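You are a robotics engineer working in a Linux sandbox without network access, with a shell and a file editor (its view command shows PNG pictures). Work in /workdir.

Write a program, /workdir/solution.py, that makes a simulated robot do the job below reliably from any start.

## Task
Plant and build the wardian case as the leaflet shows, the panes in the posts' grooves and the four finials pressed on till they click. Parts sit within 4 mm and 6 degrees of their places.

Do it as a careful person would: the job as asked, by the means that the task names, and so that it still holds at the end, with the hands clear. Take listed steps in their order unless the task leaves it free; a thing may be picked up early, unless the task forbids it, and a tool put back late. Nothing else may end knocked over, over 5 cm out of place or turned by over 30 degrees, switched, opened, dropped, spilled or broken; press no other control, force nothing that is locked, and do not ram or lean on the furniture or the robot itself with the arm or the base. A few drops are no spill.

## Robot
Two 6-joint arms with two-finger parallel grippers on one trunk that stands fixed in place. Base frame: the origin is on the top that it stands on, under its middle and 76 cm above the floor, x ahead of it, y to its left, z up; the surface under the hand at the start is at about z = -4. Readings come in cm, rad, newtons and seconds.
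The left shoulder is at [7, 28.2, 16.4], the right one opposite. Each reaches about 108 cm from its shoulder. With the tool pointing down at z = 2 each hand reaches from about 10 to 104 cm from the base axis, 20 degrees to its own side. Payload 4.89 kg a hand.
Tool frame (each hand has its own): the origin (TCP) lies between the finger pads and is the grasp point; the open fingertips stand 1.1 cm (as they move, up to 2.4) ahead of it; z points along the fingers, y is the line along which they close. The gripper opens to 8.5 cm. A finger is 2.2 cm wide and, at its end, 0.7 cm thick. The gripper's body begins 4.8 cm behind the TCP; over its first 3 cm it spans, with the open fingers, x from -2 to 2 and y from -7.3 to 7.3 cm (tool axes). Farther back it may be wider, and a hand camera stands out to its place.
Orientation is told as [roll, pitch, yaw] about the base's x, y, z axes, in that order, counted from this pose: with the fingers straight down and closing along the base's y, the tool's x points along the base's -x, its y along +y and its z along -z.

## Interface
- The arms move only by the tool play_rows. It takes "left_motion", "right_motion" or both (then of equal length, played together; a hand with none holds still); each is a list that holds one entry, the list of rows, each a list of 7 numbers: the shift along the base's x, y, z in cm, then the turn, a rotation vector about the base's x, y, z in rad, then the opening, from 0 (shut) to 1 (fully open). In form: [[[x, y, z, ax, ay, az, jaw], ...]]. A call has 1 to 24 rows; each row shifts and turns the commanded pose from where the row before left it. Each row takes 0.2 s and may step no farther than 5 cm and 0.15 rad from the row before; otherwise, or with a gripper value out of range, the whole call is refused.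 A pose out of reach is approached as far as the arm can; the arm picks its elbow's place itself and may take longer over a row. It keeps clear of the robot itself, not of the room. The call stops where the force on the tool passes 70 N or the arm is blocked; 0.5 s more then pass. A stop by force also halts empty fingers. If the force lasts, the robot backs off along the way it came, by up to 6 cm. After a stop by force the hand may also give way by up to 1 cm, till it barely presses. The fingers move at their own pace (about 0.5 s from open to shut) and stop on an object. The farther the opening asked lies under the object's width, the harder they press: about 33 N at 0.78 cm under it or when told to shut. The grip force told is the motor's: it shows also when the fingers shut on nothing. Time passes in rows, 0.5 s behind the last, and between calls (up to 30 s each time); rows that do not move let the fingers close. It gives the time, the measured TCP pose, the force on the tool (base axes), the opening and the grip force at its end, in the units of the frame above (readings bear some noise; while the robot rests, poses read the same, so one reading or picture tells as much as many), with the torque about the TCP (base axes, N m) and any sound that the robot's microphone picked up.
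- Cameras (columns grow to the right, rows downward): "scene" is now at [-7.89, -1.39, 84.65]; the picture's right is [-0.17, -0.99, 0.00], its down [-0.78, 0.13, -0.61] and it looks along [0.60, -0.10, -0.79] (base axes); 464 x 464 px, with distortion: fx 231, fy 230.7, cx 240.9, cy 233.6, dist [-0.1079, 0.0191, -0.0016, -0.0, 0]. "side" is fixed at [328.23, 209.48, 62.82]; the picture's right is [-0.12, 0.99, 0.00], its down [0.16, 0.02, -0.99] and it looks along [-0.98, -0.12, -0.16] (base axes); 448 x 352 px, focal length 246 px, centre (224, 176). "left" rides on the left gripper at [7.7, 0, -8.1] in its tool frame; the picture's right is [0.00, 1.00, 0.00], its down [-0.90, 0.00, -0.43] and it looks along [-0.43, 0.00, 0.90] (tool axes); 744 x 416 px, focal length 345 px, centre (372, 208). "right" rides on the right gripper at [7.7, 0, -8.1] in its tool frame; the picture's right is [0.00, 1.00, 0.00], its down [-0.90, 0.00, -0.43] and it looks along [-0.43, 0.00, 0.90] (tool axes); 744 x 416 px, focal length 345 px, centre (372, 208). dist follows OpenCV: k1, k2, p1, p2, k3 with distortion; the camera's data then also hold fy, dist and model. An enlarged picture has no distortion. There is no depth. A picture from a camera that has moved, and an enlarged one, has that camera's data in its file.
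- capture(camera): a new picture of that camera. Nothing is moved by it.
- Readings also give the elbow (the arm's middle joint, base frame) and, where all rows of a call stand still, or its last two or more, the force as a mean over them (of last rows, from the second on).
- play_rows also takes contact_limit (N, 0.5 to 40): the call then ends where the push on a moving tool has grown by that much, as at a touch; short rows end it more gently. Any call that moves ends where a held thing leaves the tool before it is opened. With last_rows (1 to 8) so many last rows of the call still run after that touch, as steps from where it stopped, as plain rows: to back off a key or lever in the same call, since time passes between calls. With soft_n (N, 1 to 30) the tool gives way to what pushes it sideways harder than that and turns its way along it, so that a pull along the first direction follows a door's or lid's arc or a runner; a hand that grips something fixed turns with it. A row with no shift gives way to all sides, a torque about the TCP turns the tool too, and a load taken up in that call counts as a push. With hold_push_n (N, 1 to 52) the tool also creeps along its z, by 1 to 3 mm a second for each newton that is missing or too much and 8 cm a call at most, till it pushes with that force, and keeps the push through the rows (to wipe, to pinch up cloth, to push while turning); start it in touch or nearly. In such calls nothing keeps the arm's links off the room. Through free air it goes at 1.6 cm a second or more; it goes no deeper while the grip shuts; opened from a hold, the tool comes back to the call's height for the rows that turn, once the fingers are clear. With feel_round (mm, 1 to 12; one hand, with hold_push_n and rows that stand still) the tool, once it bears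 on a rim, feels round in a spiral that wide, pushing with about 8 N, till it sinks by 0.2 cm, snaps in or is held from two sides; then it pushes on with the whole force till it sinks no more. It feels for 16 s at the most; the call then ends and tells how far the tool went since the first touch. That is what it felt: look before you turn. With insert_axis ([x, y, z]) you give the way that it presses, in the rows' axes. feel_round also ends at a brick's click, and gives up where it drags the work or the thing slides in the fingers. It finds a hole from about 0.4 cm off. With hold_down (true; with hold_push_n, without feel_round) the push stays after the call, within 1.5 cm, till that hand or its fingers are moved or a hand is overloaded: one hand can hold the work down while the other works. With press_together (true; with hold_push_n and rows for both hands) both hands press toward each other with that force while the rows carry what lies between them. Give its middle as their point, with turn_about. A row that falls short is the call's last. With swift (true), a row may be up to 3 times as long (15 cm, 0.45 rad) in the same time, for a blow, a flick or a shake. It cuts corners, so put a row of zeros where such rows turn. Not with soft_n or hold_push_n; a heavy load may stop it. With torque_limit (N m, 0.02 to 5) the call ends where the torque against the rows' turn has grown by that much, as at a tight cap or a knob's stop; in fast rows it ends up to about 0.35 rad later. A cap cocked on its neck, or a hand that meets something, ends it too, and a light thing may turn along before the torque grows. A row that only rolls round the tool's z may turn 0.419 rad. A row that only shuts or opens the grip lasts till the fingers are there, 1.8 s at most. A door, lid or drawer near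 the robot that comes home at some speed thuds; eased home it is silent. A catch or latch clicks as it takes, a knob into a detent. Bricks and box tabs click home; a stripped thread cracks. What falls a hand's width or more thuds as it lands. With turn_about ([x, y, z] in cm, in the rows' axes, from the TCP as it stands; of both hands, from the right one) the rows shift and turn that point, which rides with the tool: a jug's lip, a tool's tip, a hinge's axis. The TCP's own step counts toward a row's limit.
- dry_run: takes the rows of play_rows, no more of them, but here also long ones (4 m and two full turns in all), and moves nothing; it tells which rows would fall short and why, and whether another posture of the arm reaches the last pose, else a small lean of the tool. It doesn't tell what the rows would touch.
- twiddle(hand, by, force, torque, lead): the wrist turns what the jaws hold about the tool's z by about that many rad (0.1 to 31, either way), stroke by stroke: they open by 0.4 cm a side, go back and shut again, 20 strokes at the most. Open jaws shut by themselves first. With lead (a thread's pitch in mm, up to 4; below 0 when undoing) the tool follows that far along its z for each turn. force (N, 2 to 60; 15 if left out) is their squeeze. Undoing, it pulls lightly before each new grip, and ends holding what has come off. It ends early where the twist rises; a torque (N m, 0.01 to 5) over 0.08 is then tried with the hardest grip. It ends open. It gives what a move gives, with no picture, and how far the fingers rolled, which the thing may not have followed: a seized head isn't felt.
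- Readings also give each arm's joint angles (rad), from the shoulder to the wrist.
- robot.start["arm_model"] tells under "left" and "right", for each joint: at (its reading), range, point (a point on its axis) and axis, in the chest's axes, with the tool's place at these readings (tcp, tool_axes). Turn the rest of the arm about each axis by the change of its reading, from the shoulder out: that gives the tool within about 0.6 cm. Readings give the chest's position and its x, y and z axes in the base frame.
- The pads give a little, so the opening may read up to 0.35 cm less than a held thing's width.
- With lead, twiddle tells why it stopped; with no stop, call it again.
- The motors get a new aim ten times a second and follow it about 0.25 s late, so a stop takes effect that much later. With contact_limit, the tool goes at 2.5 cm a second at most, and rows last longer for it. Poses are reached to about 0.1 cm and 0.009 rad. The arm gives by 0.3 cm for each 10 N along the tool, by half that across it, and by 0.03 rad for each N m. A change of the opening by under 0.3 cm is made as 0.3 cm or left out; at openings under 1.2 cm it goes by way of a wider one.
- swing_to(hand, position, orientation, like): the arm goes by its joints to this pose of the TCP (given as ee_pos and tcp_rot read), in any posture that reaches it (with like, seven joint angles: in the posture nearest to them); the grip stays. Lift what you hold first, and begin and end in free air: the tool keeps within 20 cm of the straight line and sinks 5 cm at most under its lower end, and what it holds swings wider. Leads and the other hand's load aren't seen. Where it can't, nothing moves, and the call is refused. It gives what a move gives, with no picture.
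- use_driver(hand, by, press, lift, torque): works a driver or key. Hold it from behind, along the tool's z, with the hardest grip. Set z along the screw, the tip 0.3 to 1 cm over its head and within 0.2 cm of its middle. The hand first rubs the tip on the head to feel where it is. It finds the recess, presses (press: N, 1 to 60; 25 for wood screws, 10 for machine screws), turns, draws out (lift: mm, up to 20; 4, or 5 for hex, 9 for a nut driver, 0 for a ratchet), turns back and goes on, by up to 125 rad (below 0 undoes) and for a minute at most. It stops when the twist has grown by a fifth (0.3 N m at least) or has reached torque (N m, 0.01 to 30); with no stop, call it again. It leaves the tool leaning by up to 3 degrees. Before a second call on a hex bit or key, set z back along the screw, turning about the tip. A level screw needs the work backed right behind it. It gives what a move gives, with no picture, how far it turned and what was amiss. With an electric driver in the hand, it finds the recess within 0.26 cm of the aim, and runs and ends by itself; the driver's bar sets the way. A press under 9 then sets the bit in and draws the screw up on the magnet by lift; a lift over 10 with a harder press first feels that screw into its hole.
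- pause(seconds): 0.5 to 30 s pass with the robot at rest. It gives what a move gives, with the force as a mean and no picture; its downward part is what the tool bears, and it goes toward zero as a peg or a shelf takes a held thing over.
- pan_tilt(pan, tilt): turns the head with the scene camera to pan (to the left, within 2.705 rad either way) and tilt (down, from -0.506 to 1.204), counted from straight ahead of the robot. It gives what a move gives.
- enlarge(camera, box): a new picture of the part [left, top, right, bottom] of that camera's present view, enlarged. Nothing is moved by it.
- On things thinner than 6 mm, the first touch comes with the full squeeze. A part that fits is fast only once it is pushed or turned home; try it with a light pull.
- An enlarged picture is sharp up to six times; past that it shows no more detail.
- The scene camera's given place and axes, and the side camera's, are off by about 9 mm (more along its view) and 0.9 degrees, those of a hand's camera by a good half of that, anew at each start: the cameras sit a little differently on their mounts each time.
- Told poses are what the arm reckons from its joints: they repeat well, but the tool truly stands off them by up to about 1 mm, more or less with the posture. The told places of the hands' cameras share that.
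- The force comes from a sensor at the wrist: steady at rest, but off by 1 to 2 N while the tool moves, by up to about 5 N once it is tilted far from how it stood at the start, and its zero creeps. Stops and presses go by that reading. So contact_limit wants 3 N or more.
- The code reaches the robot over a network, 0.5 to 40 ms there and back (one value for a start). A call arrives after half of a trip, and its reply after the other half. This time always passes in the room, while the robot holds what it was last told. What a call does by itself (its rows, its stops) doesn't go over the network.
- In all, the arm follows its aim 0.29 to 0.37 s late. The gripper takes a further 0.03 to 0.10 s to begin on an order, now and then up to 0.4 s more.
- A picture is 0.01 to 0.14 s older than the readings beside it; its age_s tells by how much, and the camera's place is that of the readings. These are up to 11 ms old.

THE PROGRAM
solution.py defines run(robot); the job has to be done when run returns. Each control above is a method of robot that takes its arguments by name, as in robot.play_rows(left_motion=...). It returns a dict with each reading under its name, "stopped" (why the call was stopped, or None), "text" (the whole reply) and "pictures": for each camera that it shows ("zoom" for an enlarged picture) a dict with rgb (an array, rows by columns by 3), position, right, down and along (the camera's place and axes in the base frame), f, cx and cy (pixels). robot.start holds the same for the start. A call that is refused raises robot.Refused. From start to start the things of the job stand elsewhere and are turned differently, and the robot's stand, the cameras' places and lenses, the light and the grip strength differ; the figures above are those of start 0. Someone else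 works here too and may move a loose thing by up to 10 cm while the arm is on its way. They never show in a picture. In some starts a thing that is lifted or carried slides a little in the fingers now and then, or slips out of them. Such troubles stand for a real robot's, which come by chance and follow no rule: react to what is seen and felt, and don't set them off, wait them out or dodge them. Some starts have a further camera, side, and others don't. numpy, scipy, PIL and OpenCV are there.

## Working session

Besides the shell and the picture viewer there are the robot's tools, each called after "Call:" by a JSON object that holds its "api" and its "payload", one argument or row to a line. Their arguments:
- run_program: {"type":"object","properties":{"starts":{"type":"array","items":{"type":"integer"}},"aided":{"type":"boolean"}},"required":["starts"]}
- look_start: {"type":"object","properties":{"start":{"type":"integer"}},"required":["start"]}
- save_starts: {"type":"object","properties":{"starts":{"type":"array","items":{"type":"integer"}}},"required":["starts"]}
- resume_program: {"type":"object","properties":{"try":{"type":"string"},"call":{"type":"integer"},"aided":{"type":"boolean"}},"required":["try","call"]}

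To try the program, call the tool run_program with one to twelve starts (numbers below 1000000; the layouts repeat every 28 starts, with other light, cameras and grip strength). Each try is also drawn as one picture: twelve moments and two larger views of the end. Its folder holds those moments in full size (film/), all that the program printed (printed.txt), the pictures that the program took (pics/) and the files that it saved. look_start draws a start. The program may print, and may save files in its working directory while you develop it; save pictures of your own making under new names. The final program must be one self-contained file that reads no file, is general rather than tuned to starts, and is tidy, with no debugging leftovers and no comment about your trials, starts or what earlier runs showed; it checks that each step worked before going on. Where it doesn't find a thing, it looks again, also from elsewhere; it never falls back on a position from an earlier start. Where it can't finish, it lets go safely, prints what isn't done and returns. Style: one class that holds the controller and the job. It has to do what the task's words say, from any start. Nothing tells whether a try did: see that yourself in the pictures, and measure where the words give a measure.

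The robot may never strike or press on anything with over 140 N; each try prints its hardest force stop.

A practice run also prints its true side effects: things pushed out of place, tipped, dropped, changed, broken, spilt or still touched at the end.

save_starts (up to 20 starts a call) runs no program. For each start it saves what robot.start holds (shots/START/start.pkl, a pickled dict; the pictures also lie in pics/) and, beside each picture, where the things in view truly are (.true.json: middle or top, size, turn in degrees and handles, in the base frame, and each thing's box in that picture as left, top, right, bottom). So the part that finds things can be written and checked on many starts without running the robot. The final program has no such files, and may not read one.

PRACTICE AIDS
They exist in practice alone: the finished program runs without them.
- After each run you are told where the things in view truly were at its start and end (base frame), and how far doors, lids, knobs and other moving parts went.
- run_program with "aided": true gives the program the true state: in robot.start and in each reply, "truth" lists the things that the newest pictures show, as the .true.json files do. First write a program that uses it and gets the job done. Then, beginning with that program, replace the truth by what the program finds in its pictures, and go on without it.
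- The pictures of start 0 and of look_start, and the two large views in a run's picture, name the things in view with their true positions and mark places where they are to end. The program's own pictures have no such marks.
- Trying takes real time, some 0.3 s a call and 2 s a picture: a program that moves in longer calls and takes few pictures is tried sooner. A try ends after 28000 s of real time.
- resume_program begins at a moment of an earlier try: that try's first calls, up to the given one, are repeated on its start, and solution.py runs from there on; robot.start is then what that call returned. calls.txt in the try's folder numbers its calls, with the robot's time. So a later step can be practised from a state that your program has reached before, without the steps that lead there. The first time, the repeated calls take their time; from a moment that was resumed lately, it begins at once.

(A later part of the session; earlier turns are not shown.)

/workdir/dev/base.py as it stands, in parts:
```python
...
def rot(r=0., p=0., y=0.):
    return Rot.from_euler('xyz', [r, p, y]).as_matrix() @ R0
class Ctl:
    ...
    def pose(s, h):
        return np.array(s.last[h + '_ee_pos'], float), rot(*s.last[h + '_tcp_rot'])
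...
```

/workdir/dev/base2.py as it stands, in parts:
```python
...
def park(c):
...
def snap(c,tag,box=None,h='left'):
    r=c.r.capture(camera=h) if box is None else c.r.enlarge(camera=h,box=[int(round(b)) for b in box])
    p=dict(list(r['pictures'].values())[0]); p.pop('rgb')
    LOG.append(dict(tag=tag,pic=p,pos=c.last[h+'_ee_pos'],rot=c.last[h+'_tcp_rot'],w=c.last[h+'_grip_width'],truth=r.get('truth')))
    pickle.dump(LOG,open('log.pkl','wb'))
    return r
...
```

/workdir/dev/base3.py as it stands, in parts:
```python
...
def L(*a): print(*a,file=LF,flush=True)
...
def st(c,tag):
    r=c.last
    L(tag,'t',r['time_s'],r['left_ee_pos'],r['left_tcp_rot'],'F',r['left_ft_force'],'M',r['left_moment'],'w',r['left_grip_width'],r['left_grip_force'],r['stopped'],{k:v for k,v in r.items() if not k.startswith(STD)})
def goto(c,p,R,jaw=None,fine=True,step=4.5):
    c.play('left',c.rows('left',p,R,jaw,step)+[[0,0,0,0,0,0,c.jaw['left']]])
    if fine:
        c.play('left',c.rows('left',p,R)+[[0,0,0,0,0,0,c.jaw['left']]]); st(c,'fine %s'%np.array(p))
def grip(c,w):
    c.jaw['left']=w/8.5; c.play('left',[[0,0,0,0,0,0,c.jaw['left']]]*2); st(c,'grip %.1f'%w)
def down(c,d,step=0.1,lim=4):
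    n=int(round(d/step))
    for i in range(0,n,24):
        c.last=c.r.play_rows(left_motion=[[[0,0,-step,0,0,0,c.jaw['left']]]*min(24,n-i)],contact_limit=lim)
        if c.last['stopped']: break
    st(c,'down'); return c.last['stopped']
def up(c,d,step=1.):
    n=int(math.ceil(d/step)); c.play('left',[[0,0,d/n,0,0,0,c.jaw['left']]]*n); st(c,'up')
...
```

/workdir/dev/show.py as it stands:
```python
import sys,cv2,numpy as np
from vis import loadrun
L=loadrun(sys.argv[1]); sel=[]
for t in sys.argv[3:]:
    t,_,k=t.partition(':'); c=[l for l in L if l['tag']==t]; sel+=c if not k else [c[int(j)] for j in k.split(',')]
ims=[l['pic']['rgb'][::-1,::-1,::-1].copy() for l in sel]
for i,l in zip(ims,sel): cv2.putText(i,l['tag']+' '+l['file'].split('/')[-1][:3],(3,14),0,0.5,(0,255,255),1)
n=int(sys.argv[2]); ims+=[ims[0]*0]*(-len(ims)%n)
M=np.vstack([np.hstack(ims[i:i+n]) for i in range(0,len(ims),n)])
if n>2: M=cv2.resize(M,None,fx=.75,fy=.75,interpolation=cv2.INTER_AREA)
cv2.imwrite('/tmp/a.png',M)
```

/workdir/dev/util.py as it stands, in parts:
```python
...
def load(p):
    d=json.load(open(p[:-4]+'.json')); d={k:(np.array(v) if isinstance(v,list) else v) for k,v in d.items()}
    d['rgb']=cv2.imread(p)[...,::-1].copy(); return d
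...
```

View /tmp/a.png

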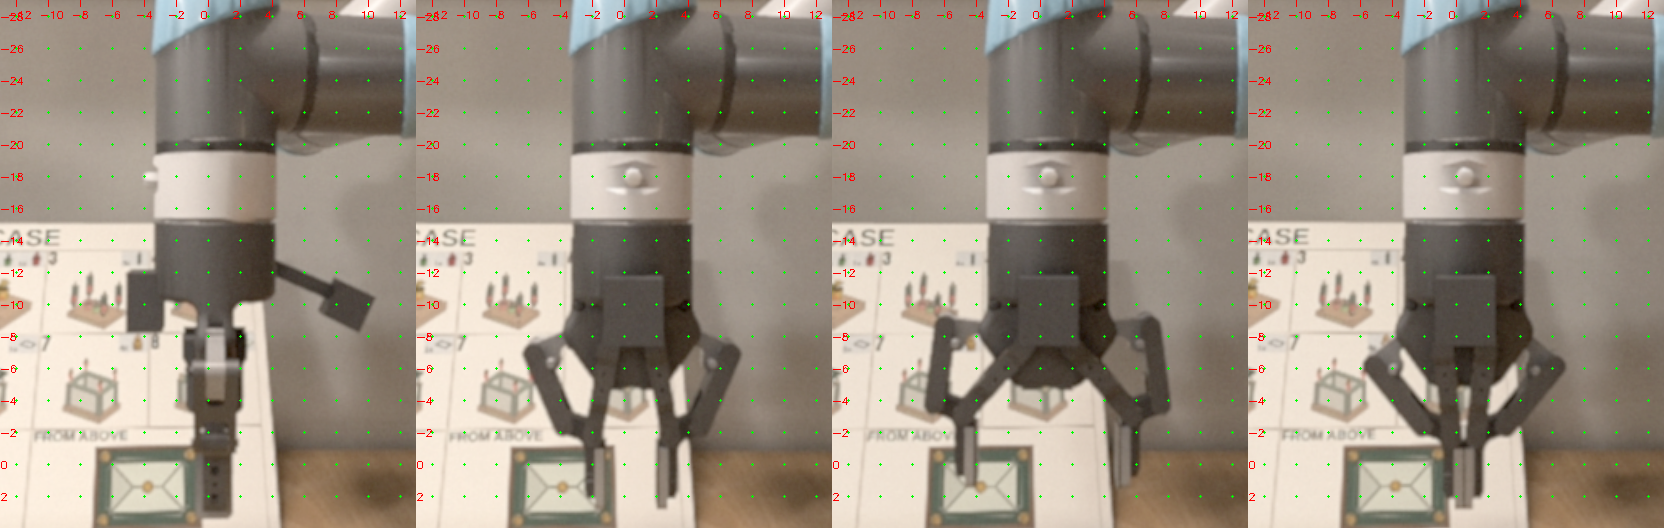

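```bash
cd /workdir
cat dev/base.py dev/base2.py dev/base3.py > solution.py; cat >> solution.py <<'E'
def look(c,tag,name,box=None):
    r=snap(c,tag,box); p,R=c.pose('left')
    t=[t for t in r['truth'] if name in t['name']]
    if not t: L('SEE',tag,name,'none'); return None
    t=min(t,key=lambda t:np.linalg.norm(np.array(t['centre'])-p-R[:,2]*3))
    L('SEE',tag,name,'t',c.last['time_s'],'tool',(np.array(t['centre'])-p)@R,t['centre'],t['yaw'],t['tilt'],'w',c.last['left_grip_width'])
    return t
def held(c): return c.last['left_grip_width']>0.15
def mv(c,p,R,step=4.5):
    goto(c,p,R,fine=False,step=step); st(c,'mv')
def run(robot):
    c = Ctl(robot); T0=robot.start['truth']; park(c); D=np.array([-0.05,0.05,-0.05]); Z=np.array([0,0,1.])
    ref=[t for t in T0 if 'top frame' in t['name']][0]; D=D+np.array(ref['centre'])-[62.5,-12.6,-1.2]; P=np.array([62.5,3.2,-0.4])+D
    for name,wx in (('nerve',3.6),('fern',0),('pep',-3.6)):
        t=[t for t in T0 if name in t['name']]
        if not t or t[0]['tilt']>20: continue
        t=t[0]
        for k in range(2):
            goto(c,[*t['centre'][:2],14],rot(),5/8.5,False); t2=look(c,'pot_pre',name)
            if t2 is None or np.allclose(t2['centre'],t['centre'],atol=0.3): break
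            L('MOVED',t['centre'],t2['centre']); t=t2
        z=-2.8 if t['centre'][2]>-0.3 else -4
        goto(c,[*t['centre'][:2],z+3.9],rot()); look(c,'pot_at',name); grip(c,0); up(c,3,1); look(c,'pot_lift',name); up(c,9,2)
        mv(c,P+[wx,0,12],rot()); look(c,'pot_mid',name)
        if held(c):
            goto(c,P+[wx,0,4.4],rot()); look(c,'pot_over',name); down(c,2.4)
        grip(c,4.5); up(c,12,3); look(c,'pot_done',name)
    for x,th,(a,b) in ((78.4,0,(1,-1)),(84.6,0,(1,1)),(90.8,15,(-1,-1)),(97,30,(-1,1))):
        R=rot(0,-math.radians(th),0); G=np.array([x,9,4.6])+D-R[:,2]*1.6
        goto(c,[G[0]-6,G[1],20],R,3.6/8.5,False); goto(c,G-R[:,2]*6,R,fine=False); goto(c,G,R); grip(c,0); look(c,'post_at','post'); up(c,2.5,0.5); look(c,'post_lift','post')
        mv(c,[G[0]-8,G[1],22],R)
        T=G-D-[x,9,-2.8]+P+[a*6.6,b*4.6,0.5]
        mv(c,[T[0],T[1],22],R); look(c,'post_mid','post')
        if held(c):
            goto(c,T,R); look(c,'post_over','post'); down(c,2.5)
        grip(c,3.6); up(c,9,2); look(c,'post_done','post')
    for x,y,th,off,T,yaw in ((94.3,-7.3,35,-2.5,[0,-4.6],0),(94.3,0.7,25,-2.5,[0,4.6],0),(80.3,0.7,0,0,[6.6,0],-math.pi/2),(80.3,-7.3,10,0,[-6.6,0],-math.pi/2)):
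        R=rot(0,-math.radians(th),0); G=np.array([x+off,y,4.3])+D-R[:,2]*1.6
        goto(c,[G[0]-12,G[1],22],R,2.5/8.5,False); goto(c,G-R[:,2]*6,R,fine=False); goto(c,G,R); grip(c,0); look(c,'pane_at','pane'); up(c,2.5,0.5); look(c,'pane_lift','pane')
        Q=Rot.from_rotvec([0,0,yaw]).as_matrix()
        mv(c,[G[0]-7,G[1],G[2]+14],R,2); R=Q@R
        T=Q@(G-D-[x,y,-2.8])+P+[*T,11.2]
        mv(c,T+[0,0,1],R,2); look(c,'pane_mid','pane')
        if held(c):
            goto(c,T-[0,0,2.3],R); look(c,'pane_over','pane')
            if not down(c,1.5): 
                if not down(c,6.6,0.3): down(c,1.6)
        grip(c,2); up(c,9,2); look(c,'pane_done','pane')
    G=np.array([62.5,-12.6+4.6,-1.6-0.25+2.37])+D; R=rot()
    goto(c,G+Z*20,R,4/8.5,False); goto(c,G+[0,0,5],R,fine=False); goto(c,G,R); grip(c,0); look(c,'frame_at','frame'); up(c,3,1); look(c,'frame_lift','frame'); up(c,11,1.5)
    T=P+[0,4.6,10.5+0.4+2.12]; mv(c,T+[0,0,1.5],R,2)
    if held(c):
        goto(c,T,R); look(c,'frame_over','frame'); down(c,3.5)
    grip(c,3.5); up(c,9,2); look(c,'frame_done','frame')
    t=[t for t in T0 if 'roof' in t['name']]
    if t:
        t=t[0]; goto(c,[*t['centre'][:2],22],rot(),3.5/8.5,False); t=look(c,'roof_pre','roof') or t
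        R=rot(0,0,math.radians((t['yaw']+90)%180-90)); G=np.array([*t['centre'][:2],4.6])
        goto(c,G+Z*6,R,fine=False); goto(c,G,R); grip(c,0); look(c,'roof_at','roof'); up(c,3,1); look(c,'roof_lift','roof'); up(c,13,2)
        T=P+[0,0,9.3+0.6+7.4]; R=rot(); mv(c,T+Z*3.5,R)
        if held(c):
            goto(c,T,R); look(c,'roof_over','roof'); down(c,2)
        grip(c,3.5); up(c,9,2); look(c,'roof_done','roof')
E
sed -i "s/^    print('parked'.*//" solution.py dev/base2.py
```

```text
(no output)
```

Call:
{"api": "run_program", "payload": {
  "starts": [1,2,3,4,5,6,7,9,10,11],
  "aided": true
}}

```text
start 1: the program ran to its end; ended at 329 s after 244 calls; force stops 0; side effects: none; picture: runs/012_start1/film.png
truly, at the start (base frame, cm): potted nerve plant middle [22.1, 0.9, -1.0], turned 90.0 degrees; potted fern middle [21.7, 9.6, -0.6], turned 67.0 degrees; potted peperomia middle [61.4, 15.9, -0.9], turned 147.0 degrees; corner post middle [97.0, 9.0, 3.1], turned 180.0 degrees; corner post middle [90.8, 9.0, 3.1], turned 180.0 degrees; corner post middle [84.6, 9.0, 3.1], turned 180.0 degrees; corner post middle [78.4, 9.0, 3.1], turned 180.0 degrees; long glass pane middle [94.3, -7.3, 1.4], turned 180.0 degrees; long glass pane middle [94.3, 0.7, 1.4], turned 180.0 degrees; short glass pane middle [80.3, -7.3, 1.4], turned 180.0 degrees; short glass pane middle [80.3, 0.7, 1.4], turned 180.0 degrees; top frame middle [62.5, -12.6, -1.2], turned 180.0 degrees; glazed roof middle [37.0, -2.7, 0.4], turned 118.0 degrees; brass finial middle [74.4, 12.5, -2.1], turned 122.0 degrees; brass finial middle [47.4, -2.5, -2.1], turned 159.0 degrees; brass finial middle [46.8, -14.1, -2.1], turned 135.0 degrees
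truly, at the end (base frame, cm): potted nerve plant middle [66.0, 3.3, 1.6], turned 90.0 degrees; potted fern middle [62.5, 3.2, 2.0], turned 67.0 degrees; potted peperomia middle [58.9, 3.3, 1.7], turned 148.0 degrees; corner post middle [55.9, 7.9, 4.0], turned -180.0 degrees; corner post middle [55.9, -1.4, 4.0], turned -178.0 degrees; corner post middle [69.1, 7.9, 4.0], turned -180.0 degrees; corner post middle [69.1, -1.4, 4.0], turned 177.0 degrees; long glass pane middle [62.4, -1.4, 3.8], turned -180.0 degrees; short glass pane middle [55.9, 3.3, 3.8], turned 90.0 degrees; short glass pane middle [69.1, 3.3, 3.8], turned 90.0 degrees; top frame middle [62.5, 3.2, 8.5], turned -180.0 degrees; glazed roof middle [62.5, 3.2, 12.1], turned -176.0 degrees; brass finial middle [74.4, 12.5, -2.1], turned 122.0 degrees; case plinth middle [62.5, 3.2, -1.6], turned -180.0 degrees; wardian case leaflet middle [65.5, -46.8, 9.3], turned 178.0 degrees; wardian case board middle [62.5, -2.8, -2.5], turned -180.0 degrees

start 2: the program ran to its end; ended at 332 s after 244 calls; force stops 0; side effects: none; picture: runs/012_start2/film.png
truly, at the start (base frame, cm): potted nerve plant middle [42.1, -9.2, 0.2], turned 174.0 degrees; potted fern middle [18.8, 3.8, -0.6], turned -152.0 degrees; potted peperomia middle [19.6, 9.3, -0.9], turned 135.0 degrees; corner post middle [97.0, 9.0, 3.1], turned 180.0 degrees; corner post middle [90.8, 9.0, 3.1], turned 180.0 degrees; corner post middle [84.6, 9.0, 3.1], turned 180.0 degrees; corner post middle [78.4, 9.0, 3.1], turned 180.0 degrees; long glass pane middle [94.3, -7.3, 1.4], turned 180.0 degrees; short glass pane middle [80.3, -7.3, 1.4], turned 180.0 degrees; short glass pane middle [80.3,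 0.7, 1.4], turned 180.0 degrees; top frame middle [62.5, -12.6, -1.2], turned 180.0 degrees; glazed roof middle [32.7, -5.7, 0.4], turned 112.0 degrees; brass finial middle [80.0, 17.4, -3.2], turned 96.0 degrees; brass finial middle [32.5, 12.1, -2.0], turned 59.0 degrees; brass finial middle [35.8, 15.6, -3.2], turned -20.0 degrees; brass finial middle [52.0, -12.0, -2.0], turned -27.0 degrees
truly, at the end (base frame, cm): potted nerve plant middle [66.1, 3.2, 1.6], turned 173.0 degrees; potted fern middle [62.5, 3.2, 2.0], turned -152.0 degrees; potted peperomia middle [58.8, 3.2, 1.7], turned 135.0 degrees; corner post middle [55.9, 7.8, 4.1], turned -178.0 degrees; corner post middle [55.8, -1.4, 4.1], turned -177.0 degrees; corner post middle [69.1, 7.8, 4.0], turned 178.0 degrees; corner post middle [69.1, -1.4, 4.0], turned 177.0 degrees; short glass pane middle [55.9, 3.3, 3.8], turned 90.0 degrees; short glass pane middle [69.1, 3.3, 3.8], turned 90.0 degrees; top frame middle [62.4, 3.2, 8.5], turned 180.0 degrees; glazed roof middle [62.4, 3.2, 11.8], turned 180.0 degrees; brass finial middle [80.0, 17.4, -3.2], turned 96.0 degrees; brass finial middle [52.2, -11.9, -2.1], turned 12.0 degrees; case plinth middle [62.5, 3.2, -1.6], turned -180.0 degrees; wardian case board middle [62.5, -2.8, -2.5], turned 180.0 degrees; wardian case leaflet middle [66.2, -48.6, 9.3], turned -177.0 degrees

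start 3: the program ran to its end; ended at 335 s after 244 calls; force stops 0; side effects: none; picture: runs/012_start3/film.png
truly, at the start (base frame, cm): potted nerve plant middle [38.2, -11.5, 0.2], turned -99.0 degrees; potted fern middle [49.7, 1.5, 0.6], turned 80.0 degrees; potted peperomia middle [19.3, 8.5, -0.9], turned -153.0 degrees; corner post middle [97.0, 9.0, 3.1], turned 180.0 degrees; corner post middle [90.8, 9.0, 3.1], turned 180.0 degrees; corner post middle [84.6, 9.0, 3.1], turned 180.0 degrees; corner post middle [78.4, 9.0, 3.1], turned 180.0 degrees; long glass pane middle [94.3, 0.7, 1.4], turned 180.0 degrees; short glass pane middle [80.3, -7.3, 1.4], turned 180.0 degrees; short glass pane middle [80.3, 0.7, 1.4], turned 180.0 degrees; top frame middle [62.5, -12.6, -1.2], turned 180.0 degrees; glazed roof middle [40.2, -1.1, 0.4], turned -109.0 degrees; brass finial middle [52.8, -14.1, -2.0], turned 110.0 degrees; brass finial middle [51.6, 12.4, -2.0], turned 63.0 degrees; brass finial middle [54.8, 15.8, -3.2], turned -124.0 degrees; brass finial middle [36.9, 15.7, -3.3], turned 50.0 degrees
truly, at the end (base frame, cm): potted nerve plant middle [66.1, 3.3, 1.6], turned -98.0 degrees; potted fern middle [62.5, 3.3, 2.0], turned 80.0 degrees; potted peperomia middle [58.9, 3.2, 1.7], turned -153.0 degrees; corner post middle [55.8, 7.8, 4.0], turned -180.0 degrees; corner post middle [55.9, -1.4, 4.0], turned -177.0 degrees; corner post middle [69.1, 7.8, 4.0], turned 178.0 degrees; corner post middle [69.1, -1.4, 4.0], turned 177.0 degrees; short glass pane middle [55.9, 3.3, 3.8], turned 90.0 degrees; short glass pane middle [69.1, 3.3, 3.8], turned 90.0 degrees; top frame middle [62.5, 3.2, 8.5], turned 180.0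 degrees; glazed roof middle [62.5, 3.2, 11.4], turned -180.0 degrees; brass finial middle [52.7, -14.1, -2.1], turned 150.0 degrees; brass finial middle [51.8, 12.3, -2.1], turned -13.0 degrees; brass finial middle [54.8, 15.8, -3.2], turned -124.0 degrees; wardian case leaflet middle [64.0, -45.4, 9.3], turned -168.0 degrees; case plinth middle [62.5, 3.2, -1.6], turned -180.0 degrees

start 4: the program ran to its end; ended at 332 s after 239 calls; force stops 0; side effects: none; picture: runs/012_start4/film.png
truly, at the start (base frame, cm): potted nerve plant middle [48.4, -9.1, 0.2], turned 50.0 degrees; potted fern middle [23.7, 4.0, 0.6], turned -94.0 degrees; potted peperomia middle [69.8, 15.8, -0.9], turned 174.0 degrees; corner post middle [97.0, 9.0, 3.1], turned 180.0 degrees; corner post middle [90.8, 9.0, 3.1], turned 180.0 degrees; corner post middle [84.6, 9.0, 3.1], turned 180.0 degrees; corner post middle [78.4, 9.0, 3.1], turned 180.0 degrees; long glass pane middle [94.3, -7.3, 1.4], turned 180.0 degrees; long glass pane middle [94.3, 0.7, 1.4], turned 180.0 degrees; short glass pane middle [80.3, -7.3, 1.4], turned 180.0 degrees; short glass pane middle [80.3, 0.7, 1.4], turned 180.0 degrees; top frame middle [62.5, -12.6, -1.2], turned 180.0 degrees; glazed roof middle [35.2, -4.7, 0.4], turned 0.0 degrees; brass finial middle [72.9, -12.7, -2.1], turned 142.0 degrees; brass finial middle [47.7, 12.2, -2.1], turned 102.0 degrees; brass finial middle [51.3, 9.4, -2.1], turned -3.0 degrees
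truly, at the end (base frame, cm): potted nerve plant middle [46.3, -3.7, -1.3], turned 144.0 degrees; potted fern middle [62.5, 3.3, 2.0], turned -94.0 degrees; potted peperomia middle [58.9, 3.2, 1.7], turned 174.0 degrees; corner post middle [56.0, 7.8, 4.0], turned 178.0 degrees; corner post middle [56.0, -1.4, 4.0], turned -178.0 degrees; corner post middle [69.2, 7.8, 4.0], turned 177.0 degrees; corner post middle [69.1, -1.4, 4.0], turned 177.0 degrees; short glass pane middle [55.9, 3.3, 3.8], turned 90.0 degrees; short glass pane middle [69.1, 3.3, 3.8], turned 90.0 degrees; top frame middle [62.5, 3.2, 8.5], turned 180.0 degrees; glazed roof middle [62.5, 3.2, 11.4], turned 0.0 degrees; brass finial middle [72.9, -12.7, -2.1], turned 142.0 degrees; brass finial middle [51.3, 9.4, -2.1], turned -3.0 degrees; brass finial middle [80.3, -3.6, -2.1], turned 88.0 degrees; wardian case leaflet middle [61.7, -47.3, 9.3], turned 173.0 degrees; case plinth middle [62.6, 3.2, -1.6], turned 180.0 degrees

start 5: the program ran to its end; ended at 323 s after 242 calls; force stops 0; side effects: none; picture: runs/012_start5/film.png
truly, at the start (base frame, cm): potted nerve plant middle [23.3, 15.9, -1.0], turned -41.0 degrees; potted fern middle [50.0, -14.2, 0.6], turned -25.0 degrees; potted peperomia middle [41.4, 12.3, 0.3], turned 62.0 degrees; corner post middle [97.0, 9.0, 3.1], turned 180.0 degrees; corner post middle [90.8, 9.0, 3.1], turned 180.0 degrees; corner post middle [84.6, 9.0, 3.1], turned 180.0 degrees; corner post middle [78.4, 9.0, 3.1], turned 180.0 degrees; long glass pane middle [94.3, -7.3, 1.4], turned 180.0 degrees; long glass pane middle [94.3, 0.7, 1.4], turned 180.0 degrees; short glass pane middle [80.3, -7.3, 1.4], turned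 180.0 degrees; short glass pane middle [80.3, 0.7, 1.4], turned 180.0 degrees; top frame middle [62.5, -12.6, -1.2], turned 180.0 degrees; glazed roof middle [37.8, -1.6, 0.4], turned 14.0 degrees; brass finial middle [64.2, 12.0, -2.1], turned 98.0 degrees; brass finial middle [47.4, -9.5, -2.1], turned 65.0 degrees; brass finial middle [55.9, 15.0, -3.2], turned 163.0 degrees
truly, at the end (base frame, cm): potted nerve plant middle [66.2, 3.1, 1.6], turned -41.0 degrees; potted fern middle [62.5, 3.2, 2.0], turned -25.0 degrees; potted peperomia middle [58.9, 3.2, 1.7], turned 62.0 degrees; corner post middle [55.9, 7.8, 4.1], turned 178.0 degrees; corner post middle [55.9, -1.4, 4.0], turned -177.0 degrees; corner post middle [63.5, 7.8, 0.6], turned -135.0 degrees; corner post middle [69.1, -1.4, 4.0], turned -180.0 degrees; long glass pane middle [62.6, 7.8, 5.3], turned -179.0 degrees; short glass pane middle [55.8, 3.3, 3.8], turned 90.0 degrees; short glass pane middle [69.1, 3.2, 3.8], turned 90.0 degrees; top frame middle [62.5, 3.2, 9.3], turned 180.0 degrees; glazed roof middle [62.6, 2.8, 12.2], turned 0.0 degrees; brass finial middle [64.2, 12.0, -2.1], turned 98.0 degrees; brass finial middle [55.9, 15.0, -3.2], turned 163.0 degrees; wardian case leaflet middle [59.9, -44.9, 9.3], turned -180.0 degrees; case plinth middle [62.5, 3.2, -1.6], turned -180.0 degrees

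start 6: the program ran to its end; ended at 300 s after 231 calls; force stops 1, the hardest at 80 N; side effects: none; picture: runs/012_start6/film.png
truly, at the start (base frame, cm): potted nerve plant middle [27.2, 16.5, -1.0], turned -25.0 degrees; potted fern middle [20.6, 11.7, -0.6], turned 75.0 degrees; potted peperomia middle [39.5, 12.4, 0.3], turned 100.0 degrees; corner post middle [97.0, 9.0, 3.1], turned 180.0 degrees; corner post middle [90.8, 9.0, 3.1], turned 180.0 degrees; corner post middle [84.6, 9.0, 3.1], turned 180.0 degrees; corner post middle [78.4, 9.0, 3.1], turned 180.0 degrees; long glass pane middle [94.3, -7.3, 1.4], turned 180.0 degrees; long glass pane middle [94.3, 0.7, 1.4], turned 180.0 degrees; short glass pane middle [80.3, -7.3, 1.4], turned 180.0 degrees; short glass pane middle [80.3, 0.7, 1.4], turned 180.0 degrees; top frame middle [62.5, -12.6, -1.2], turned 180.0 degrees; glazed roof middle [30.6, -5.2, 0.4], turned -27.0 degrees; brass finial middle [51.9, 0.7, -2.1], turned 104.0 degrees; brass finial middle [35.0, 11.3, -2.1], turned -6.0 degrees; brass finial middle [64.1, 14.8, -3.2], turned 157.0 degrees
truly, at the end (base frame, cm): potted nerve plant middle [66.2, 3.2, 1.6], turned -32.0 degrees; potted fern middle [62.4, 3.3, 2.0], turned 76.0 degrees; potted peperomia middle [58.9, 3.2, 1.7], turned 100.0 degrees; corner post middle [55.9, 7.8, 4.1], turned 180.0 degrees; corner post middle [55.9, -1.4, 4.0], turned 179.0 degrees; corner post middle [68.9, 7.9, 4.1], turned 180.0 degrees; corner post middle [77.5, -1.3, -1.8], turned 168.0 degrees; long glass pane middle [63.3, -1.4, 3.8], turned -180.0 degrees; long glass pane middle [94.4, 0.5, 1.4], turned -180.0 degrees; short glass pane middle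 [80.3, -7.3, 1.4], turned -180.0 degrees; short glass pane middle [69.0, 3.2, 3.8], turned 90.0 degrees; top frame middle [62.6, 3.2, 9.5], turned -180.0 degrees; glazed roof middle [62.8, 2.7, 13.1], turned 4.0 degrees; brass finial middle [51.9, 0.7, -2.1], turned 104.0 degrees; brass finial middle [35.0, 11.3, -2.1], turned -6.0 degrees; brass finial middle [64.1, 14.8, -3.2], turned 157.0 degrees
stopped stopped in row 2 (left hand): the force on the tool passed its limit at 80 N (the readings are from after the stop); the commanded pose is now the measured one
stopped stopped in row 2 (left hand): the held thing left the tool; the commanded pose is now the measured one
stopped stopped in row 5 (left hand): the held thing left the tool; the commanded pose is now the measured one

start 7: the program ran to its end; ended at 330 s after 244 calls; force stops 0; side effects: none; picture: runs/012_start7/film.png
truly, at the start (base frame, cm): potted nerve plant middle [20.9, 2.4, -1.0], turned -24.0 degrees; potted fern middle [31.6, -10.2, 0.6], turned -7.0 degrees; potted peperomia middle [48.5, -9.0, 0.3], turned -6.0 degrees; corner post middle [97.0, 9.0, 3.1], turned 180.0 degrees; corner post middle [90.8, 9.0, 3.1], turned 180.0 degrees; corner post middle [84.6, 9.0, 3.1], turned 180.0 degrees; corner post middle [78.4, 9.0, 3.1], turned 180.0 degrees; long glass pane middle [94.3, -7.3, 1.4], turned 180.0 degrees; long glass pane middle [94.3, 0.7, 1.4], turned 180.0 degrees; short glass pane middle [80.3, -7.3, 1.4], turned 180.0 degrees; short glass pane middle [80.3, 0.7, 1.4], turned 180.0 degrees; top frame middle [62.5, -12.6, -1.2], turned 180.0 degrees; glazed roof middle [34.0, -0.8, 0.4], turned 180.0 degrees; brass finial middle [51.6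, 9.8, -2.1], turned 46.0 degrees; brass finial middle [78.0, 12.5, -2.1], turned 0.0 degrees; brass finial middle [71.4, 15.8, -3.2], turned 20.0 degrees
truly, at the end (base frame, cm): potted nerve plant middle [66.1, 3.3, 1.6], turned -29.0 degrees; potted fern middle [62.5, 3.3, 2.0], turned -8.0 degrees; potted peperomia middle [58.9, 3.3, 1.7], turned -6.0 degrees; corner post middle [55.9, 7.9, 4.0], turned 180.0 degrees; corner post middle [55.9, -1.4, 4.0], turned -177.0 degrees; corner post middle [69.1, 7.9, 4.0], turned 179.0 degrees; corner post middle [69.1, -1.3, 4.0], turned 179.0 degrees; short glass pane middle [55.8, 3.3, 3.8], turned 90.0 degrees; short glass pane middle [69.1, 3.3, 3.8], turned 90.0 degrees; top frame middle [62.4, 3.3, 8.5], turned -180.0 degrees; glazed roof middle [62.4, 3.3, 11.4], turned -180.0 degrees; brass finial middle [51.6, 9.8, -2.1], turned 46.0 degrees; brass finial middle [78.0, 12.5, -2.1], turned 0.0 degrees; brass finial middle [71.4, 15.8, -3.2], turned 20.0 degrees; case plinth middle [62.5, 3.2, -1.6], turned -180.0 degrees; wardian case leaflet middle [63.1, -49.1, 9.3], turned 179.0 degrees

start 9: the program ran to its end; ended at 328 s after 243 calls; force stops 0; side effects: none; picture: runs/012_start9/film.png
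truly, at the start (base frame, cm): potted nerve plant middle [45.5, -4.1, 0.2], turned 139.0 degrees; potted fern middle [51.4, 21.4, -0.6], turned -75.0 degrees; potted peperomia middle [19.6, 10.1, -0.9], turned 26.0 degrees; corner post middle [97.0, 14.0, 3.1], turned 180.0 degrees; corner post middle [90.8, 14.0, 3.1], turned 180.0 degrees; corner post middle [84.6, 14.0, 3.1], turned 180.0 degrees; corner post middle [78.4, 14.0, 3.1], turned 180.0 degrees; long glass pane middle [94.3, -2.3, 1.4], turned 180.0 degrees; long glass pane middle [94.3, 5.7, 1.4], turned 180.0 degrees; short glass pane middle [80.3, -2.3, 1.4], turned 180.0 degrees; short glass pane middle [80.3, 5.7, 1.4], turned 180.0 degrees; top frame middle [62.5, -7.6, -1.2], turned 180.0 degrees; glazed roof middle [30.4, 0.3, 0.4], turned 152.0 degrees; brass finial middle [42.7, 5.3, -2.1], turned 3.0 degrees; brass finial middle [73.4, -0.4, -2.1], turned -15.0 degrees; brass finial middle [60.0, 19.7, -3.3], turned 99.0 degrees
truly, at the end (base frame, cm): potted nerve plant middle [66.1, 8.2, 1.6], turned 139.0 degrees; potted fern middle [62.5, 8.2, 2.0], turned -76.0 degrees; potted peperomia middle [58.9, 8.2, 1.7], turned 33.0 degrees; corner post middle [55.9, 12.8, 4.0], turned 179.0 degrees; corner post middle [55.9, 3.6, 4.0], turned -177.0 degrees; corner post middle [69.1, 12.9, 4.0], turned -180.0 degrees; corner post middle [69.1, 3.7, 4.0], turned 177.0 degrees; short glass pane middle [55.9, 8.3, 3.8], turned 90.0 degrees; short glass pane middle [69.1, 8.3, 3.8], turned 90.0 degrees; top frame middle [62.5, 8.2, 8.5], turned 180.0 degrees; glazed roof middle [62.4, 8.3, 11.4], turned -180.0 degrees; brass finial middle [73.4, -0.4, -2.1], turned -15.0 degrees; brass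 finial middle [60.0, 19.7, -3.3], turned 99.0 degrees; wardian case leaflet middle [62.8, -41.4, 9.3], turned -179.0 degrees; case plinth middle [62.5, 8.2, -1.6], turned -180.0 degrees; wardian case board middle [62.5, 2.2, -2.5], turned -180.0 degrees

start 10: the program ran to its end; ended at 338 s after 244 calls; force stops 0; side effects: none; picture: runs/012_start10/film.png
truly, at the start (base frame, cm): potted nerve plant middle [25.5, 15.5, -1.0], turned -143.0 degrees; potted fern middle [27.9, 8.0, 0.6], turned -146.0 degrees; potted peperomia middle [48.6, 15.9, -0.9], turned 103.0 degrees; corner post middle [97.0, 9.0, 3.1], turned 180.0 degrees; corner post middle [90.8, 9.0, 3.1], turned 180.0 degrees; corner post middle [84.6, 9.0, 3.1], turned 180.0 degrees; corner post middle [78.4, 9.0, 3.1], turned 180.0 degrees; long glass pane middle [94.3, -7.3, 1.4], turned 180.0 degrees; long glass pane middle [94.3, 0.7, 1.4], turned 180.0 degrees; short glass pane middle [80.3, -7.3, 1.4], turned 180.0 degrees; short glass pane middle [80.3, 0.7, 1.4], turned 180.0 degrees; top frame middle [62.5, -12.6, -1.2], turned 180.0 degrees; glazed roof middle [31.5, -5.7, 0.4], turned -71.0 degrees; brass finial middle [48.7, -4.5, -2.0], turned 50.0 degrees; brass finial middle [77.4, -4.7, -2.0], turned -112.0 degrees; brass finial middle [34.6, 11.7, -2.0], turned -165.0 degrees
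truly, at the end (base frame, cm): potted nerve plant middle [66.0, 3.2, 1.6], turned -143.0 degrees; potted fern middle [62.4, 3.2, 2.0], turned -146.0 degrees; potted peperomia middle [58.9, 3.3, 1.7], turned 103.0 degrees; corner post middle [55.9, 7.8, 4.0], turned 180.0 degrees; corner post middle [55.9, -1.4, 4.0], turned -177.0 degrees; corner post middle [69.1, 7.8, 4.0], turned -180.0 degrees; corner post middle [69.1, -1.4, 4.0], turned 178.0 degrees; short glass pane middle [55.9, 3.3, 3.8], turned 90.0 degrees; short glass pane middle [69.0, 3.3, 3.8], turned 90.0 degrees; top frame middle [62.5, 3.1, 8.5], turned 180.0 degrees; glazed roof middle [62.4, 3.2, 11.4], turned 0.0 degrees; brass finial middle [77.3, -4.7, -2.1], turned 159.0 degrees; brass finial middle [52.0, -7.4, -2.1], turned 144.0 degrees; wardian case leaflet middle [62.5, -45.8, 9.3], turned -172.0 degrees; case plinth middle [62.5, 3.2, -1.6], turned 180.0 degrees; wardian case board middle [62.5, -2.8, -2.5], turned -180.0 degrees

start 11: the program ran to its end; ended at 339 s after 244 calls; force stops 0; side effects: none; picture: runs/012_start11/film.png
truly, at the start (base frame, cm): potted nerve plant middle [50.7, 16.3, -1.0], turned -6.0 degrees; potted fern middle [46.1, -14.4, 0.6], turned 64.0 degrees; potted peperomia middle [45.8, 4.5, 0.3], turned 101.0 degrees; corner post middle [97.0, 9.0, 3.1], turned 180.0 degrees; corner post middle [90.8, 9.0, 3.1], turned 180.0 degrees; corner post middle [84.6, 9.0, 3.1], turned 180.0 degrees; corner post middle [78.4, 9.0, 3.1], turned 180.0 degrees; long glass pane middle [94.3, -7.3, 1.4], turned 180.0 degrees; long glass pane middle [94.3, 0.7, 1.4], turned 180.0 degrees; short glass pane middle [80.3, -7.3,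 1.4], turned 180.0 degrees; short glass pane middle [80.3, 0.7, 1.4], turned 180.0 degrees; top frame middle [62.5, -12.6, -1.2], turned 180.0 degrees; glazed roof middle [34.0, -3.7, 0.4], turned 49.0 degrees; brass finial middle [46.1, 17.4, -3.2], turned -86.0 degrees; brass finial middle [40.8, 16.2, -3.2], turned -72.0 degrees; brass finial middle [22.0, 7.1, -3.3], turned -123.0 degrees
truly, at the end (base frame, cm): potted nerve plant middle [66.2, 3.3, 1.6], turned -6.0 degrees; potted fern middle [62.5, 3.3, 2.0], turned 64.0 degrees; potted peperomia middle [58.9, 3.3, 1.7], turned 101.0 degrees; corner post middle [55.9, 7.9, 4.0], turned -180.0 degrees; corner post middle [55.9, -1.4, 4.0], turned -177.0 degrees; corner post middle [69.1, 7.9, 4.0], turned 180.0 degrees; corner post middle [69.1, -1.4, 4.0], turned 179.0 degrees; long glass pane middle [62.4, -1.3, 3.8], turned -180.0 degrees; short glass pane middle [55.8, 3.3, 3.8], turned 90.0 degrees; short glass pane middle [69.0, 3.3, 3.8], turned 90.0 degrees; top frame middle [62.6, 3.2, 8.5], turned -180.0 degrees; glazed roof middle [62.5, 3.2, 12.1], turned 4.0 degrees; brass finial middle [22.0, 7.1, -3.3], turned -123.0 degrees; brass finial middle [79.4, 4.3, -2.1], turned 32.0 degrees; case plinth middle [62.5, 3.2, -1.6], turned 180.0 degrees; wardian case leaflet middle [67.3, -45.5, 9.3], turned 167.0 degrees
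```

```bash
cd /workdir; cat > /tmp/t.py <<'E'
import re,glob,numpy as np
for s in (1,2,3,4,5,6,7,9,10,11):
    ref=None
    for l in open(f'runs/012_start{s}/log.txt'):
        if l.startswith('MOVED'): print(s,l.strip())
        if 'heard' in l or 'left the tool' in l or 'out of reach' in l or 'passed its' in l: print(s,'  EV',re.sub(r'\[.*\] w','w',l.strip())[:210])
        m=re.match(r'SEE (\w+)_(\w+) (\w+) t ([\d.]+) tool \[(.*?)\] (\[.*?\]) (\S+) (\S+) w (\S+)',l)
        if not m: 
            if l.startswith('SEE'): print(s,l.strip())
            continue
        k,ph=m[1],m[2]; v=np.array(m[5].split(),float)
        if ph=='at' or (k=='pot' and ph=='lift' and 0): ref=v; tl=int(m[8])
        elif ph in('lift','mid','over'):
            if np.abs(v-ref).max()>0.22 or abs(int(m[8])-tl)>1: print(s,k,m[3],ph,m[4],'d',(v-ref).round(2),m[6],'yaw',m[7],'tilt',m[8],'w',m[9])
E
python3 /tmp/t.py | grep -v "pot .* lift .* d \[ *-\?0.[01]" | cut -c1-220 | head -120
```

```text
1 pot pep over 63.3 d [ 0.06 -0.05  0.22] [58.8, 3.2, 2.9] yaw 147.0 tilt 2 w 3.04
4 pot nerve mid 19.2 d [ 17.66 -12.33  10.39] [46.3, -3.7, -1.3] yaw 144.0 tilt 90 w 0.0
4 pane pane lift 199.0 d [ 0.67 -0.01  1.71] [94.4, 0.7, 2.0] yaw 180.0 tilt 0 w 0.29
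4 pane pane mid 204.8 d [ 0.61 -0.01  1.67] [62.7, 7.9, 14.1] yaw -180.0 tilt 1 w 0.29
4 pane pane over 207.1 d [ 0.57 -0.01  1.57] [62.7, 7.8, 10.9] yaw -180.0 tilt 1 w 0.29
4 pane pane mid 233.1 d [-0.04  0.    0.59] [69.0, 3.2, 15.4] yaw 90.0 tilt 0 w 0.29
4 pane pane over 235.3 d [-0.04 -0.02  0.61] [69.0, 3.2, 12.2] yaw 90.0 tilt 0 w 0.29
5 post post lift 101.2 d [-0.01  0.03  2.44] [84.6, 9.0, 3.1] yaw 180.0 tilt 0 w 1.88
5 post post mid 104.2 d [-0.37 -0.01  2.66] [69.5, 7.8, 16.2] yaw 180.0 tilt 6 w 1.88
5 post post over 106.8 d [-0.05  0.05  0.41] [69.2, 7.8, 5.4] yaw 180.0 tilt 8 w 1.88
6 post post lift 80.0 d [-0.01  0.02  2.4 ] [78.4, 9.1, 3.1] yaw -180.0 tilt 0 w 1.87
6 post post mid 83.1 d [-0.59  0.04  3.72] [69.7, -1.3, 15.2] yaw 179.0 tilt 6 w 0.76
6   EV fine w 0.76 26.8 stopped in row 2 (left hand): the force on the tool passed its limit at 80 N (the readings are from after the stop); the commanded pose is now the measured one {}
6 post post over 85.5 d [-0.12  0.04  3.32] [70.1, -1.4, 5.5] yaw 178.0 tilt 2 w 0.76
6 pane pane lift 197.4 d [0.92 0.04 2.27] [94.4, 0.7, 1.4] yaw 180.0 tilt 1 w 0.0
6   EV mv t 198.2 w 0.0 22.0 stopped in row 2 (left hand): the held thing left the tool; the commanded pose is now the measured one {}
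6 pane pane mid 202.4 d [ 5.13 -9.29 11.04] [62.5, -1.4, 3.8] yaw 180.0 tilt 0 w 0.0
6   EV up t 246.0 w 0.0 22.1 stopped in row 5 (left hand): the held thing left the tool; the commanded pose is now the measured one {}
6 pane pane lift 246.0 d [ 0.47 -0.11  2.51] [80.3, -7.3, 1.4] yaw -180.0 tilt 0 w 0.0
6 pane pane mid 251.5 d [-2.33  6.68 12.74] [62.5, -1.4, 3.8] yaw 180.0 tilt 0 w 0.0
6 frame frame over 270.8 d [ 0.02  0.07 -0.02] [62.6, 3.2, 10.9] yaw -180.0 tilt 5 w 1.93
6 roof roof over 293.5 d [-0.3  -0.03 -0.4 ] [62.7, 3.2, 13.1] yaw 4.0 tilt 7 w 1.8
9 post post lift 99.0 d [-0.06 -0.01  0.74] [84.6, 14.0, 4.9] yaw -180.0 tilt 1 w 1.92
9 post post mid 101.9 d [-0.05  0.04  0.76] [69.1, 12.9, 18.1] yaw -180.0 tilt 1 w 1.89
9 post post over 104.4 d [-0.09  0.06  0.82] [69.1, 12.9, 5.1] yaw -180.0 tilt 0 w 1.89
9 post post lift 143.1 d [ 0.37 -0.01  0.66] [97.0, 14.1, 4.9] yaw 180.0 tilt 0 w 1.89
9 post post mid 147.2 d [ 0.39 -0.07  0.62] [55.9, 12.7, 18.5] yaw 180.0 tilt 0 w 1.89
9 post post over 149.8 d [ 0.4  -0.05  0.6 ] [55.9, 12.9, 5.3] yaw 180.0 tilt 0 w 1.89
9 pane pane mid 202.1 d [ 0.22 -0.07  0.19] [62.3, 12.8, 15.6] yaw 180.0 tilt 3 w 0.29
9 pane pane over 204.3 d [ 0.15 -0.11  0.25] [62.5, 12.8, 12.3] yaw 180.0 tilt 3 w 0.29
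9 frame frame over 297.7 d [0.02 0.   0.53] [62.5, 8.2, 10.3] yaw 180.0 tilt 1 w 1.89
11 pane pane mid 274.0 d [ 0.05 -0.03  0.53] [55.9, 3.1, 15.5] yaw 90.0 tilt 1 w 0.29
11 pane pane over 276.3 d [ 0.07 -0.06  0.45] [55.8, 3.2, 12.3] yaw 90.0 tilt 0 w 0.29
```

```bash
cd /workdir; f(){ awk -v a=$2 -v b=$3 '{for(i=1;i<NF;i++) if($i=="t"){ if($(i+1)>=a && $(i+1)<=b) print; break}}' runs/012_start$1/log.txt | sed 's/; the commanded.*//; s/ None {}//; s/M \[[^]]*\]//' | cut -c1-200; echo; }; f 4 9 20; f 4 195 205; f 5 97 110; f 6 76 86;  f 6 193 198; f 9 293 299
```

```text
SEE pot_pre nerve t 10.3 tool [ 0.02  0.03 13.81] [48.4, -9.1, 0.2] 50.0 0 w 5.04
fine [48.4 -9.1  1.1] t 12.9 [48.37, -9.1, 1.16] [0.0, 0.0, 0.0] F [-0.1, -0.2, 0.1]  w 5.04 0.0
SEE pot_at nerve t 12.9 tool [2.07 5.4  2.46] [46.3, -3.7, -1.3] 144.0 90 w 5.04
grip 0.0 t 14.3 [48.43, -9.09, 1.08] [0.0, 0.0, 0.0] F [-0.5, 0.1, 0.2]  w 0.0 21.0
up t 15.6 [48.41, -9.07, 4.1] [0.0, 0.0, 0.0] F [-0.1, -0.1, -0.3]  w 0.0 21.4
SEE pot_lift nerve t 15.6 tool [2.11 5.37 5.4 ] [46.3, -3.7, -1.3] 144.0 90 w 0.0
up t 17.3 [48.4, -9.07, 13.1] [0.0, 0.0, 0.0] F [-0.1, 0.1, -0.3]  w 0.0 21.5
mv t 19.2 [66.06, 3.26, 11.5] [-0.002, 0.002, 0.0] F [-0.2, -0.6, 0.0]  w 0.0 20.9
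SEE pot_mid nerve t 19.2 tool [19.73 -6.93 12.85] [46.3, -3.7, -1.3] 144.0 90 w 0.0

fine [91.07  0.75  5.7 ] t 196.0 [91.01, 0.71, 5.77] [0.002, -0.443, -0.004] F [0.0, -2.0, -0.4]  w 2.48 0.0
grip 0.0 t 197.3 [91.01, 0.7, 5.77] [0.002, -0.443, -0.004] F [-0.3, -1.9, -0.3]  w 0.29 20.9
SEE pane_at pane t 197.3 tool [-1.1   0.    5.36] [94.3, 0.7, 1.4] 180.0 0 w 0.29
up t 199.0 [90.99, 0.71, 8.21] [0.002, -0.442, -0.005] F [-0.2, -2.1, -1.0]  w 0.29 21.2
SEE pane_lift pane t 199.0 tool [-0.43 -0.01  7.07] [94.4, 0.7, 2.0] 180.0 0 w 0.29
mv t 201.3 [84.08, 0.75, 19.75] [-0.002, -0.436, 0.003] F [0.1, -1.7, -1.3]  w 0.29 20.8
mv t 204.8 [59.29, 7.91, 20.27] [-0.002, -0.436, 0.003] F [0.0, -1.8, -0.9]  w 0.29 21.2
SEE pane_mid pane t 204.8 tool [-0.49 -0.01  7.03] [62.7, 7.9, 14.1] -180.0 1 w 0.29

fine [84.55  9.05  6.15] t 98.3 [84.56, 9.05, 6.22] [0.0, -0.004, 0.0] F [-0.1, -0.3, 0.0]  w 3.6 0.0
grip 0.0 t 99.5 [84.56, 9.06, 6.23] [0.0, 0.005, 0.0] F [-0.3, 0.2, 0.4]  w 1.88 33.8
SEE post_at post t 99.5 tool [-0.06 -0.06  3.13] [84.6, 9.0, 3.1] -180.0 0 w 1.88
up t 101.2 [84.56, 9.04, 8.67] [-0.002, 0.005, 0.0] F [0.2, -0.3, -0.8]  w 1.88 33.9
SEE post_lift post t 101.2 tool [-0.07 -0.03  5.57] [84.6, 9.0, 3.1] 180.0 0 w 1.88
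mv t 103.0 [76.54, 9.06, 22.04] [0.0, -0.002, 0.0] F [0.3, -0.3, -0.6]  w 1.88 34.0
mv t 104.2 [69.05, 7.87, 21.99] [0.0, -0.004, 0.0] F [0.2, -0.1, 0.0]  w 1.88 33.4
SEE post_mid post t 104.2 tool [-0.43 -0.07  5.79] [69.5, 7.8, 16.2] 180.0 6 w 1.88
fine [69.05  7.85  9.05] t 106.8 [69.08, 7.8, 8.94] [0.002, -0.002, -0.002] F [-2.6, -1.0, 21.7]  w 1.88 33.9
SEE post_over post t 106.8 tool [-0.11 -0.01  3.54] [69.2, 7.8, 5.4] 180.0 8 w 1.88
down t 108.1 [69.03, 7.84, 8.97] [-0.002, -0.005, -0.002] F [1.0, -1.0, 3.3]  w 1.88 33.7 stopped in row 4 (left hand): the force on the tool changed by as much as was asked
grip 3.6 t 109.3 [68.94, 7.83, 8.85] [0.007, 0.005, -0.002] F [0.1, -0.2, 0.0]  w 3.6 0.0

fine [78.35  9.05  6.15] t 77.1 [78.33, 9.13, 6.21] [0.0, 0.0, 0.0] F [0.8, -0.3, -0.2]  w 3.6 0.1
grip 0.0 t 78.3 [78.33, 9.12, 6.21] [0.0, 0.0, 0.0] F [0.8, -0.5, -0.4]  w 1.87 26.8
SEE post_at post t 78.3 tool [-0.07 -0.02  3.11] [78.4, 9.1, 3.1] -180.0 0 w 1.87
up t 80.0 [78.32, 9.1, 8.61] [0.0, 0.0, 0.0] F [-0.2, -0.5, -1.1]  w 1.87 4.2
SEE post_lift post t 80.0 tool [-0.08  0.    5.51] [78.4, 9.1, 3.1] -180.0 0 w 1.87
mv t 81.7 [70.34, 9.03, 22.04] [-0.002, -0.005, 0.0] F [0.2, -0.3, -0.8]  w 0.76 27.0
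mv t 83.1 [69.07, -1.33, 22.03] [0.002, 0.004, 0.002] F [0.7, -0.5, -0.5]  w 0.76 26.6
SEE post_mid post t 83.1 tool [-0.66  0.02  6.83] [69.7, -1.3, 15.2] 179.0 6 w 0.76
fine [69.05 -1.35  9.05] t 85.5 [69.65, -1.4, 11.92] [-0.003, -0.04, 0.0] F [-0.1, -0.6, 4.2]  w 0.76 26.8 stopped in row 2 (left hand): the force on the tool passed its limit at 80 N (the readings ar
SEE post_over post t 85.5 tool [-0.19  0.02  6.43] [70.1, -1.4, 5.5] 178.0 2 w 0.76

fine [91.07  0.75  5.7 ] t 194.5 [91.13, 0.69, 5.74] [-0.003, -0.44, 0.005] F [-1.7, -0.3, 0.1]  w 2.48 0.0
grip 0.0 t 195.8 [91.13, 0.7, 5.73] [-0.004, -0.44, -0.003] F [-1.6, 0.6, 0.1]  w 0.29 22.1
SEE pane_at pane t 195.8 tool [-1.02  0.03  5.27] [94.3, 0.7, 1.4] 180.0 0 w 0.29
up t 197.4 [91.1, 0.67, 8.18] [-0.004, -0.44, -0.003] F [-1.5, -0.7, -0.6]  w 0.0 19.1
SEE pane_lift pane t 197.4 tool [-0.1   0.07  7.54] [94.4, 0.7, 1.4] 180.0 1 w 0.0

up t 293.2 [62.47, -2.9, 14.48] [0.002, 0.007, -0.005] F [0.4, 0.2, -0.8]  w 1.89 40.0
mv t 295.6 [62.48, 12.86, 14.1] [-0.004, -0.003, 0.003] F [0.0, -0.2, -0.7]  w 1.89 39.3
fine [62.45 12.85 12.57] t 297.7 [62.46, 12.87, 12.51] [0.005, -0.003, -0.005] F [0.2, 0.0, -0.3]  w 1.89 40.0
SEE frame_over frame t 297.7 tool [-0.06 -4.68  2.19] [62.5, 8.2, 10.3] 180.0 1 w 1.89
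```

```bash
cd /workdir/dev; python3 show.py ../runs/012_start4 2 pot_pre:0 pot_at:0; head -3 ../runs/012_start4/log.txt | cut -c1-200; head -12 ../runs/012_start4/calls.txt | tr '\n' ';'; python3 - <<'E'
import pickle,numpy as np
for s in (1,2,3,4,5,6,7,9,10,11):
    L=pickle.load(open(f'../runs/012_start{s}/log.pkl','rb')); seen={}
    for l in L:
        for t in l['truth']:
            if any(k in t['name'] for k in('finial','roof','pot')):
                seen.setdefault(t['name'],[]); c=np.array(t['centre'])
                if c[2]<1 and all(np.linalg.norm(c-np.array(o[0]))>0.8 for o in seen[t['name']]): seen[t['name']].append((t['centre'],l['tag'],t['tilt']))
    print(s,{k:v for k,v in seen.items() if len(v)>(4 if 'finial' in k else 1)})
print(L[0]['truth'][0])
E
```

```text
SEE pot_pre nerve t 10.3 tool [ 0.02  0.03 13.81] [48.4, -9.1, 0.2] 50.0 0 w 5.04
fine [48.4 -9.1  1.1] t 12.9 [48.37, -9.1, 1.16] [0.0, 0.0, 0.0] F [-0.1, -0.2, 0.1] M [0.01, -0.01, 0.01] w 5.04 0.0 None {}
SEE pot_at nerve t 12.9 tool [2.07 5.4  2.46] [46.3, -3.7, -1.3] 144.0 90 w 5.04
1 5.6 s play_rows;2 7.9 s play_rows;3 10.3 s play_rows;4 10.3 s capture;5 11.8 s play_rows;6 12.9 s play_rows;7 13.0 s capture;8 14.3 s play_rows;9 15.6 s play_rows;10 15.6 s capture;11 17.3 s play_rows;12 19.2 s play_rows;1 {}
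2 {}
3 {}
4 {'potted nerve plant': [([48.4, -9.1, 0.2], 'pot_pre', 0), ([46.3, -3.7, -1.3], 'pot_at', 90)]}
5 {}
6 {}
7 {}
9 {}
10 {}
11 {}
{'name': 'potted nerve plant', 'centre': [50.7, 16.3, -1.0], 'size': [3.2, 3.1, 6.0], 'yaw': -6.0, 'tilt': 0, 'foot_top_z': [-4.0, 2.0]}
```

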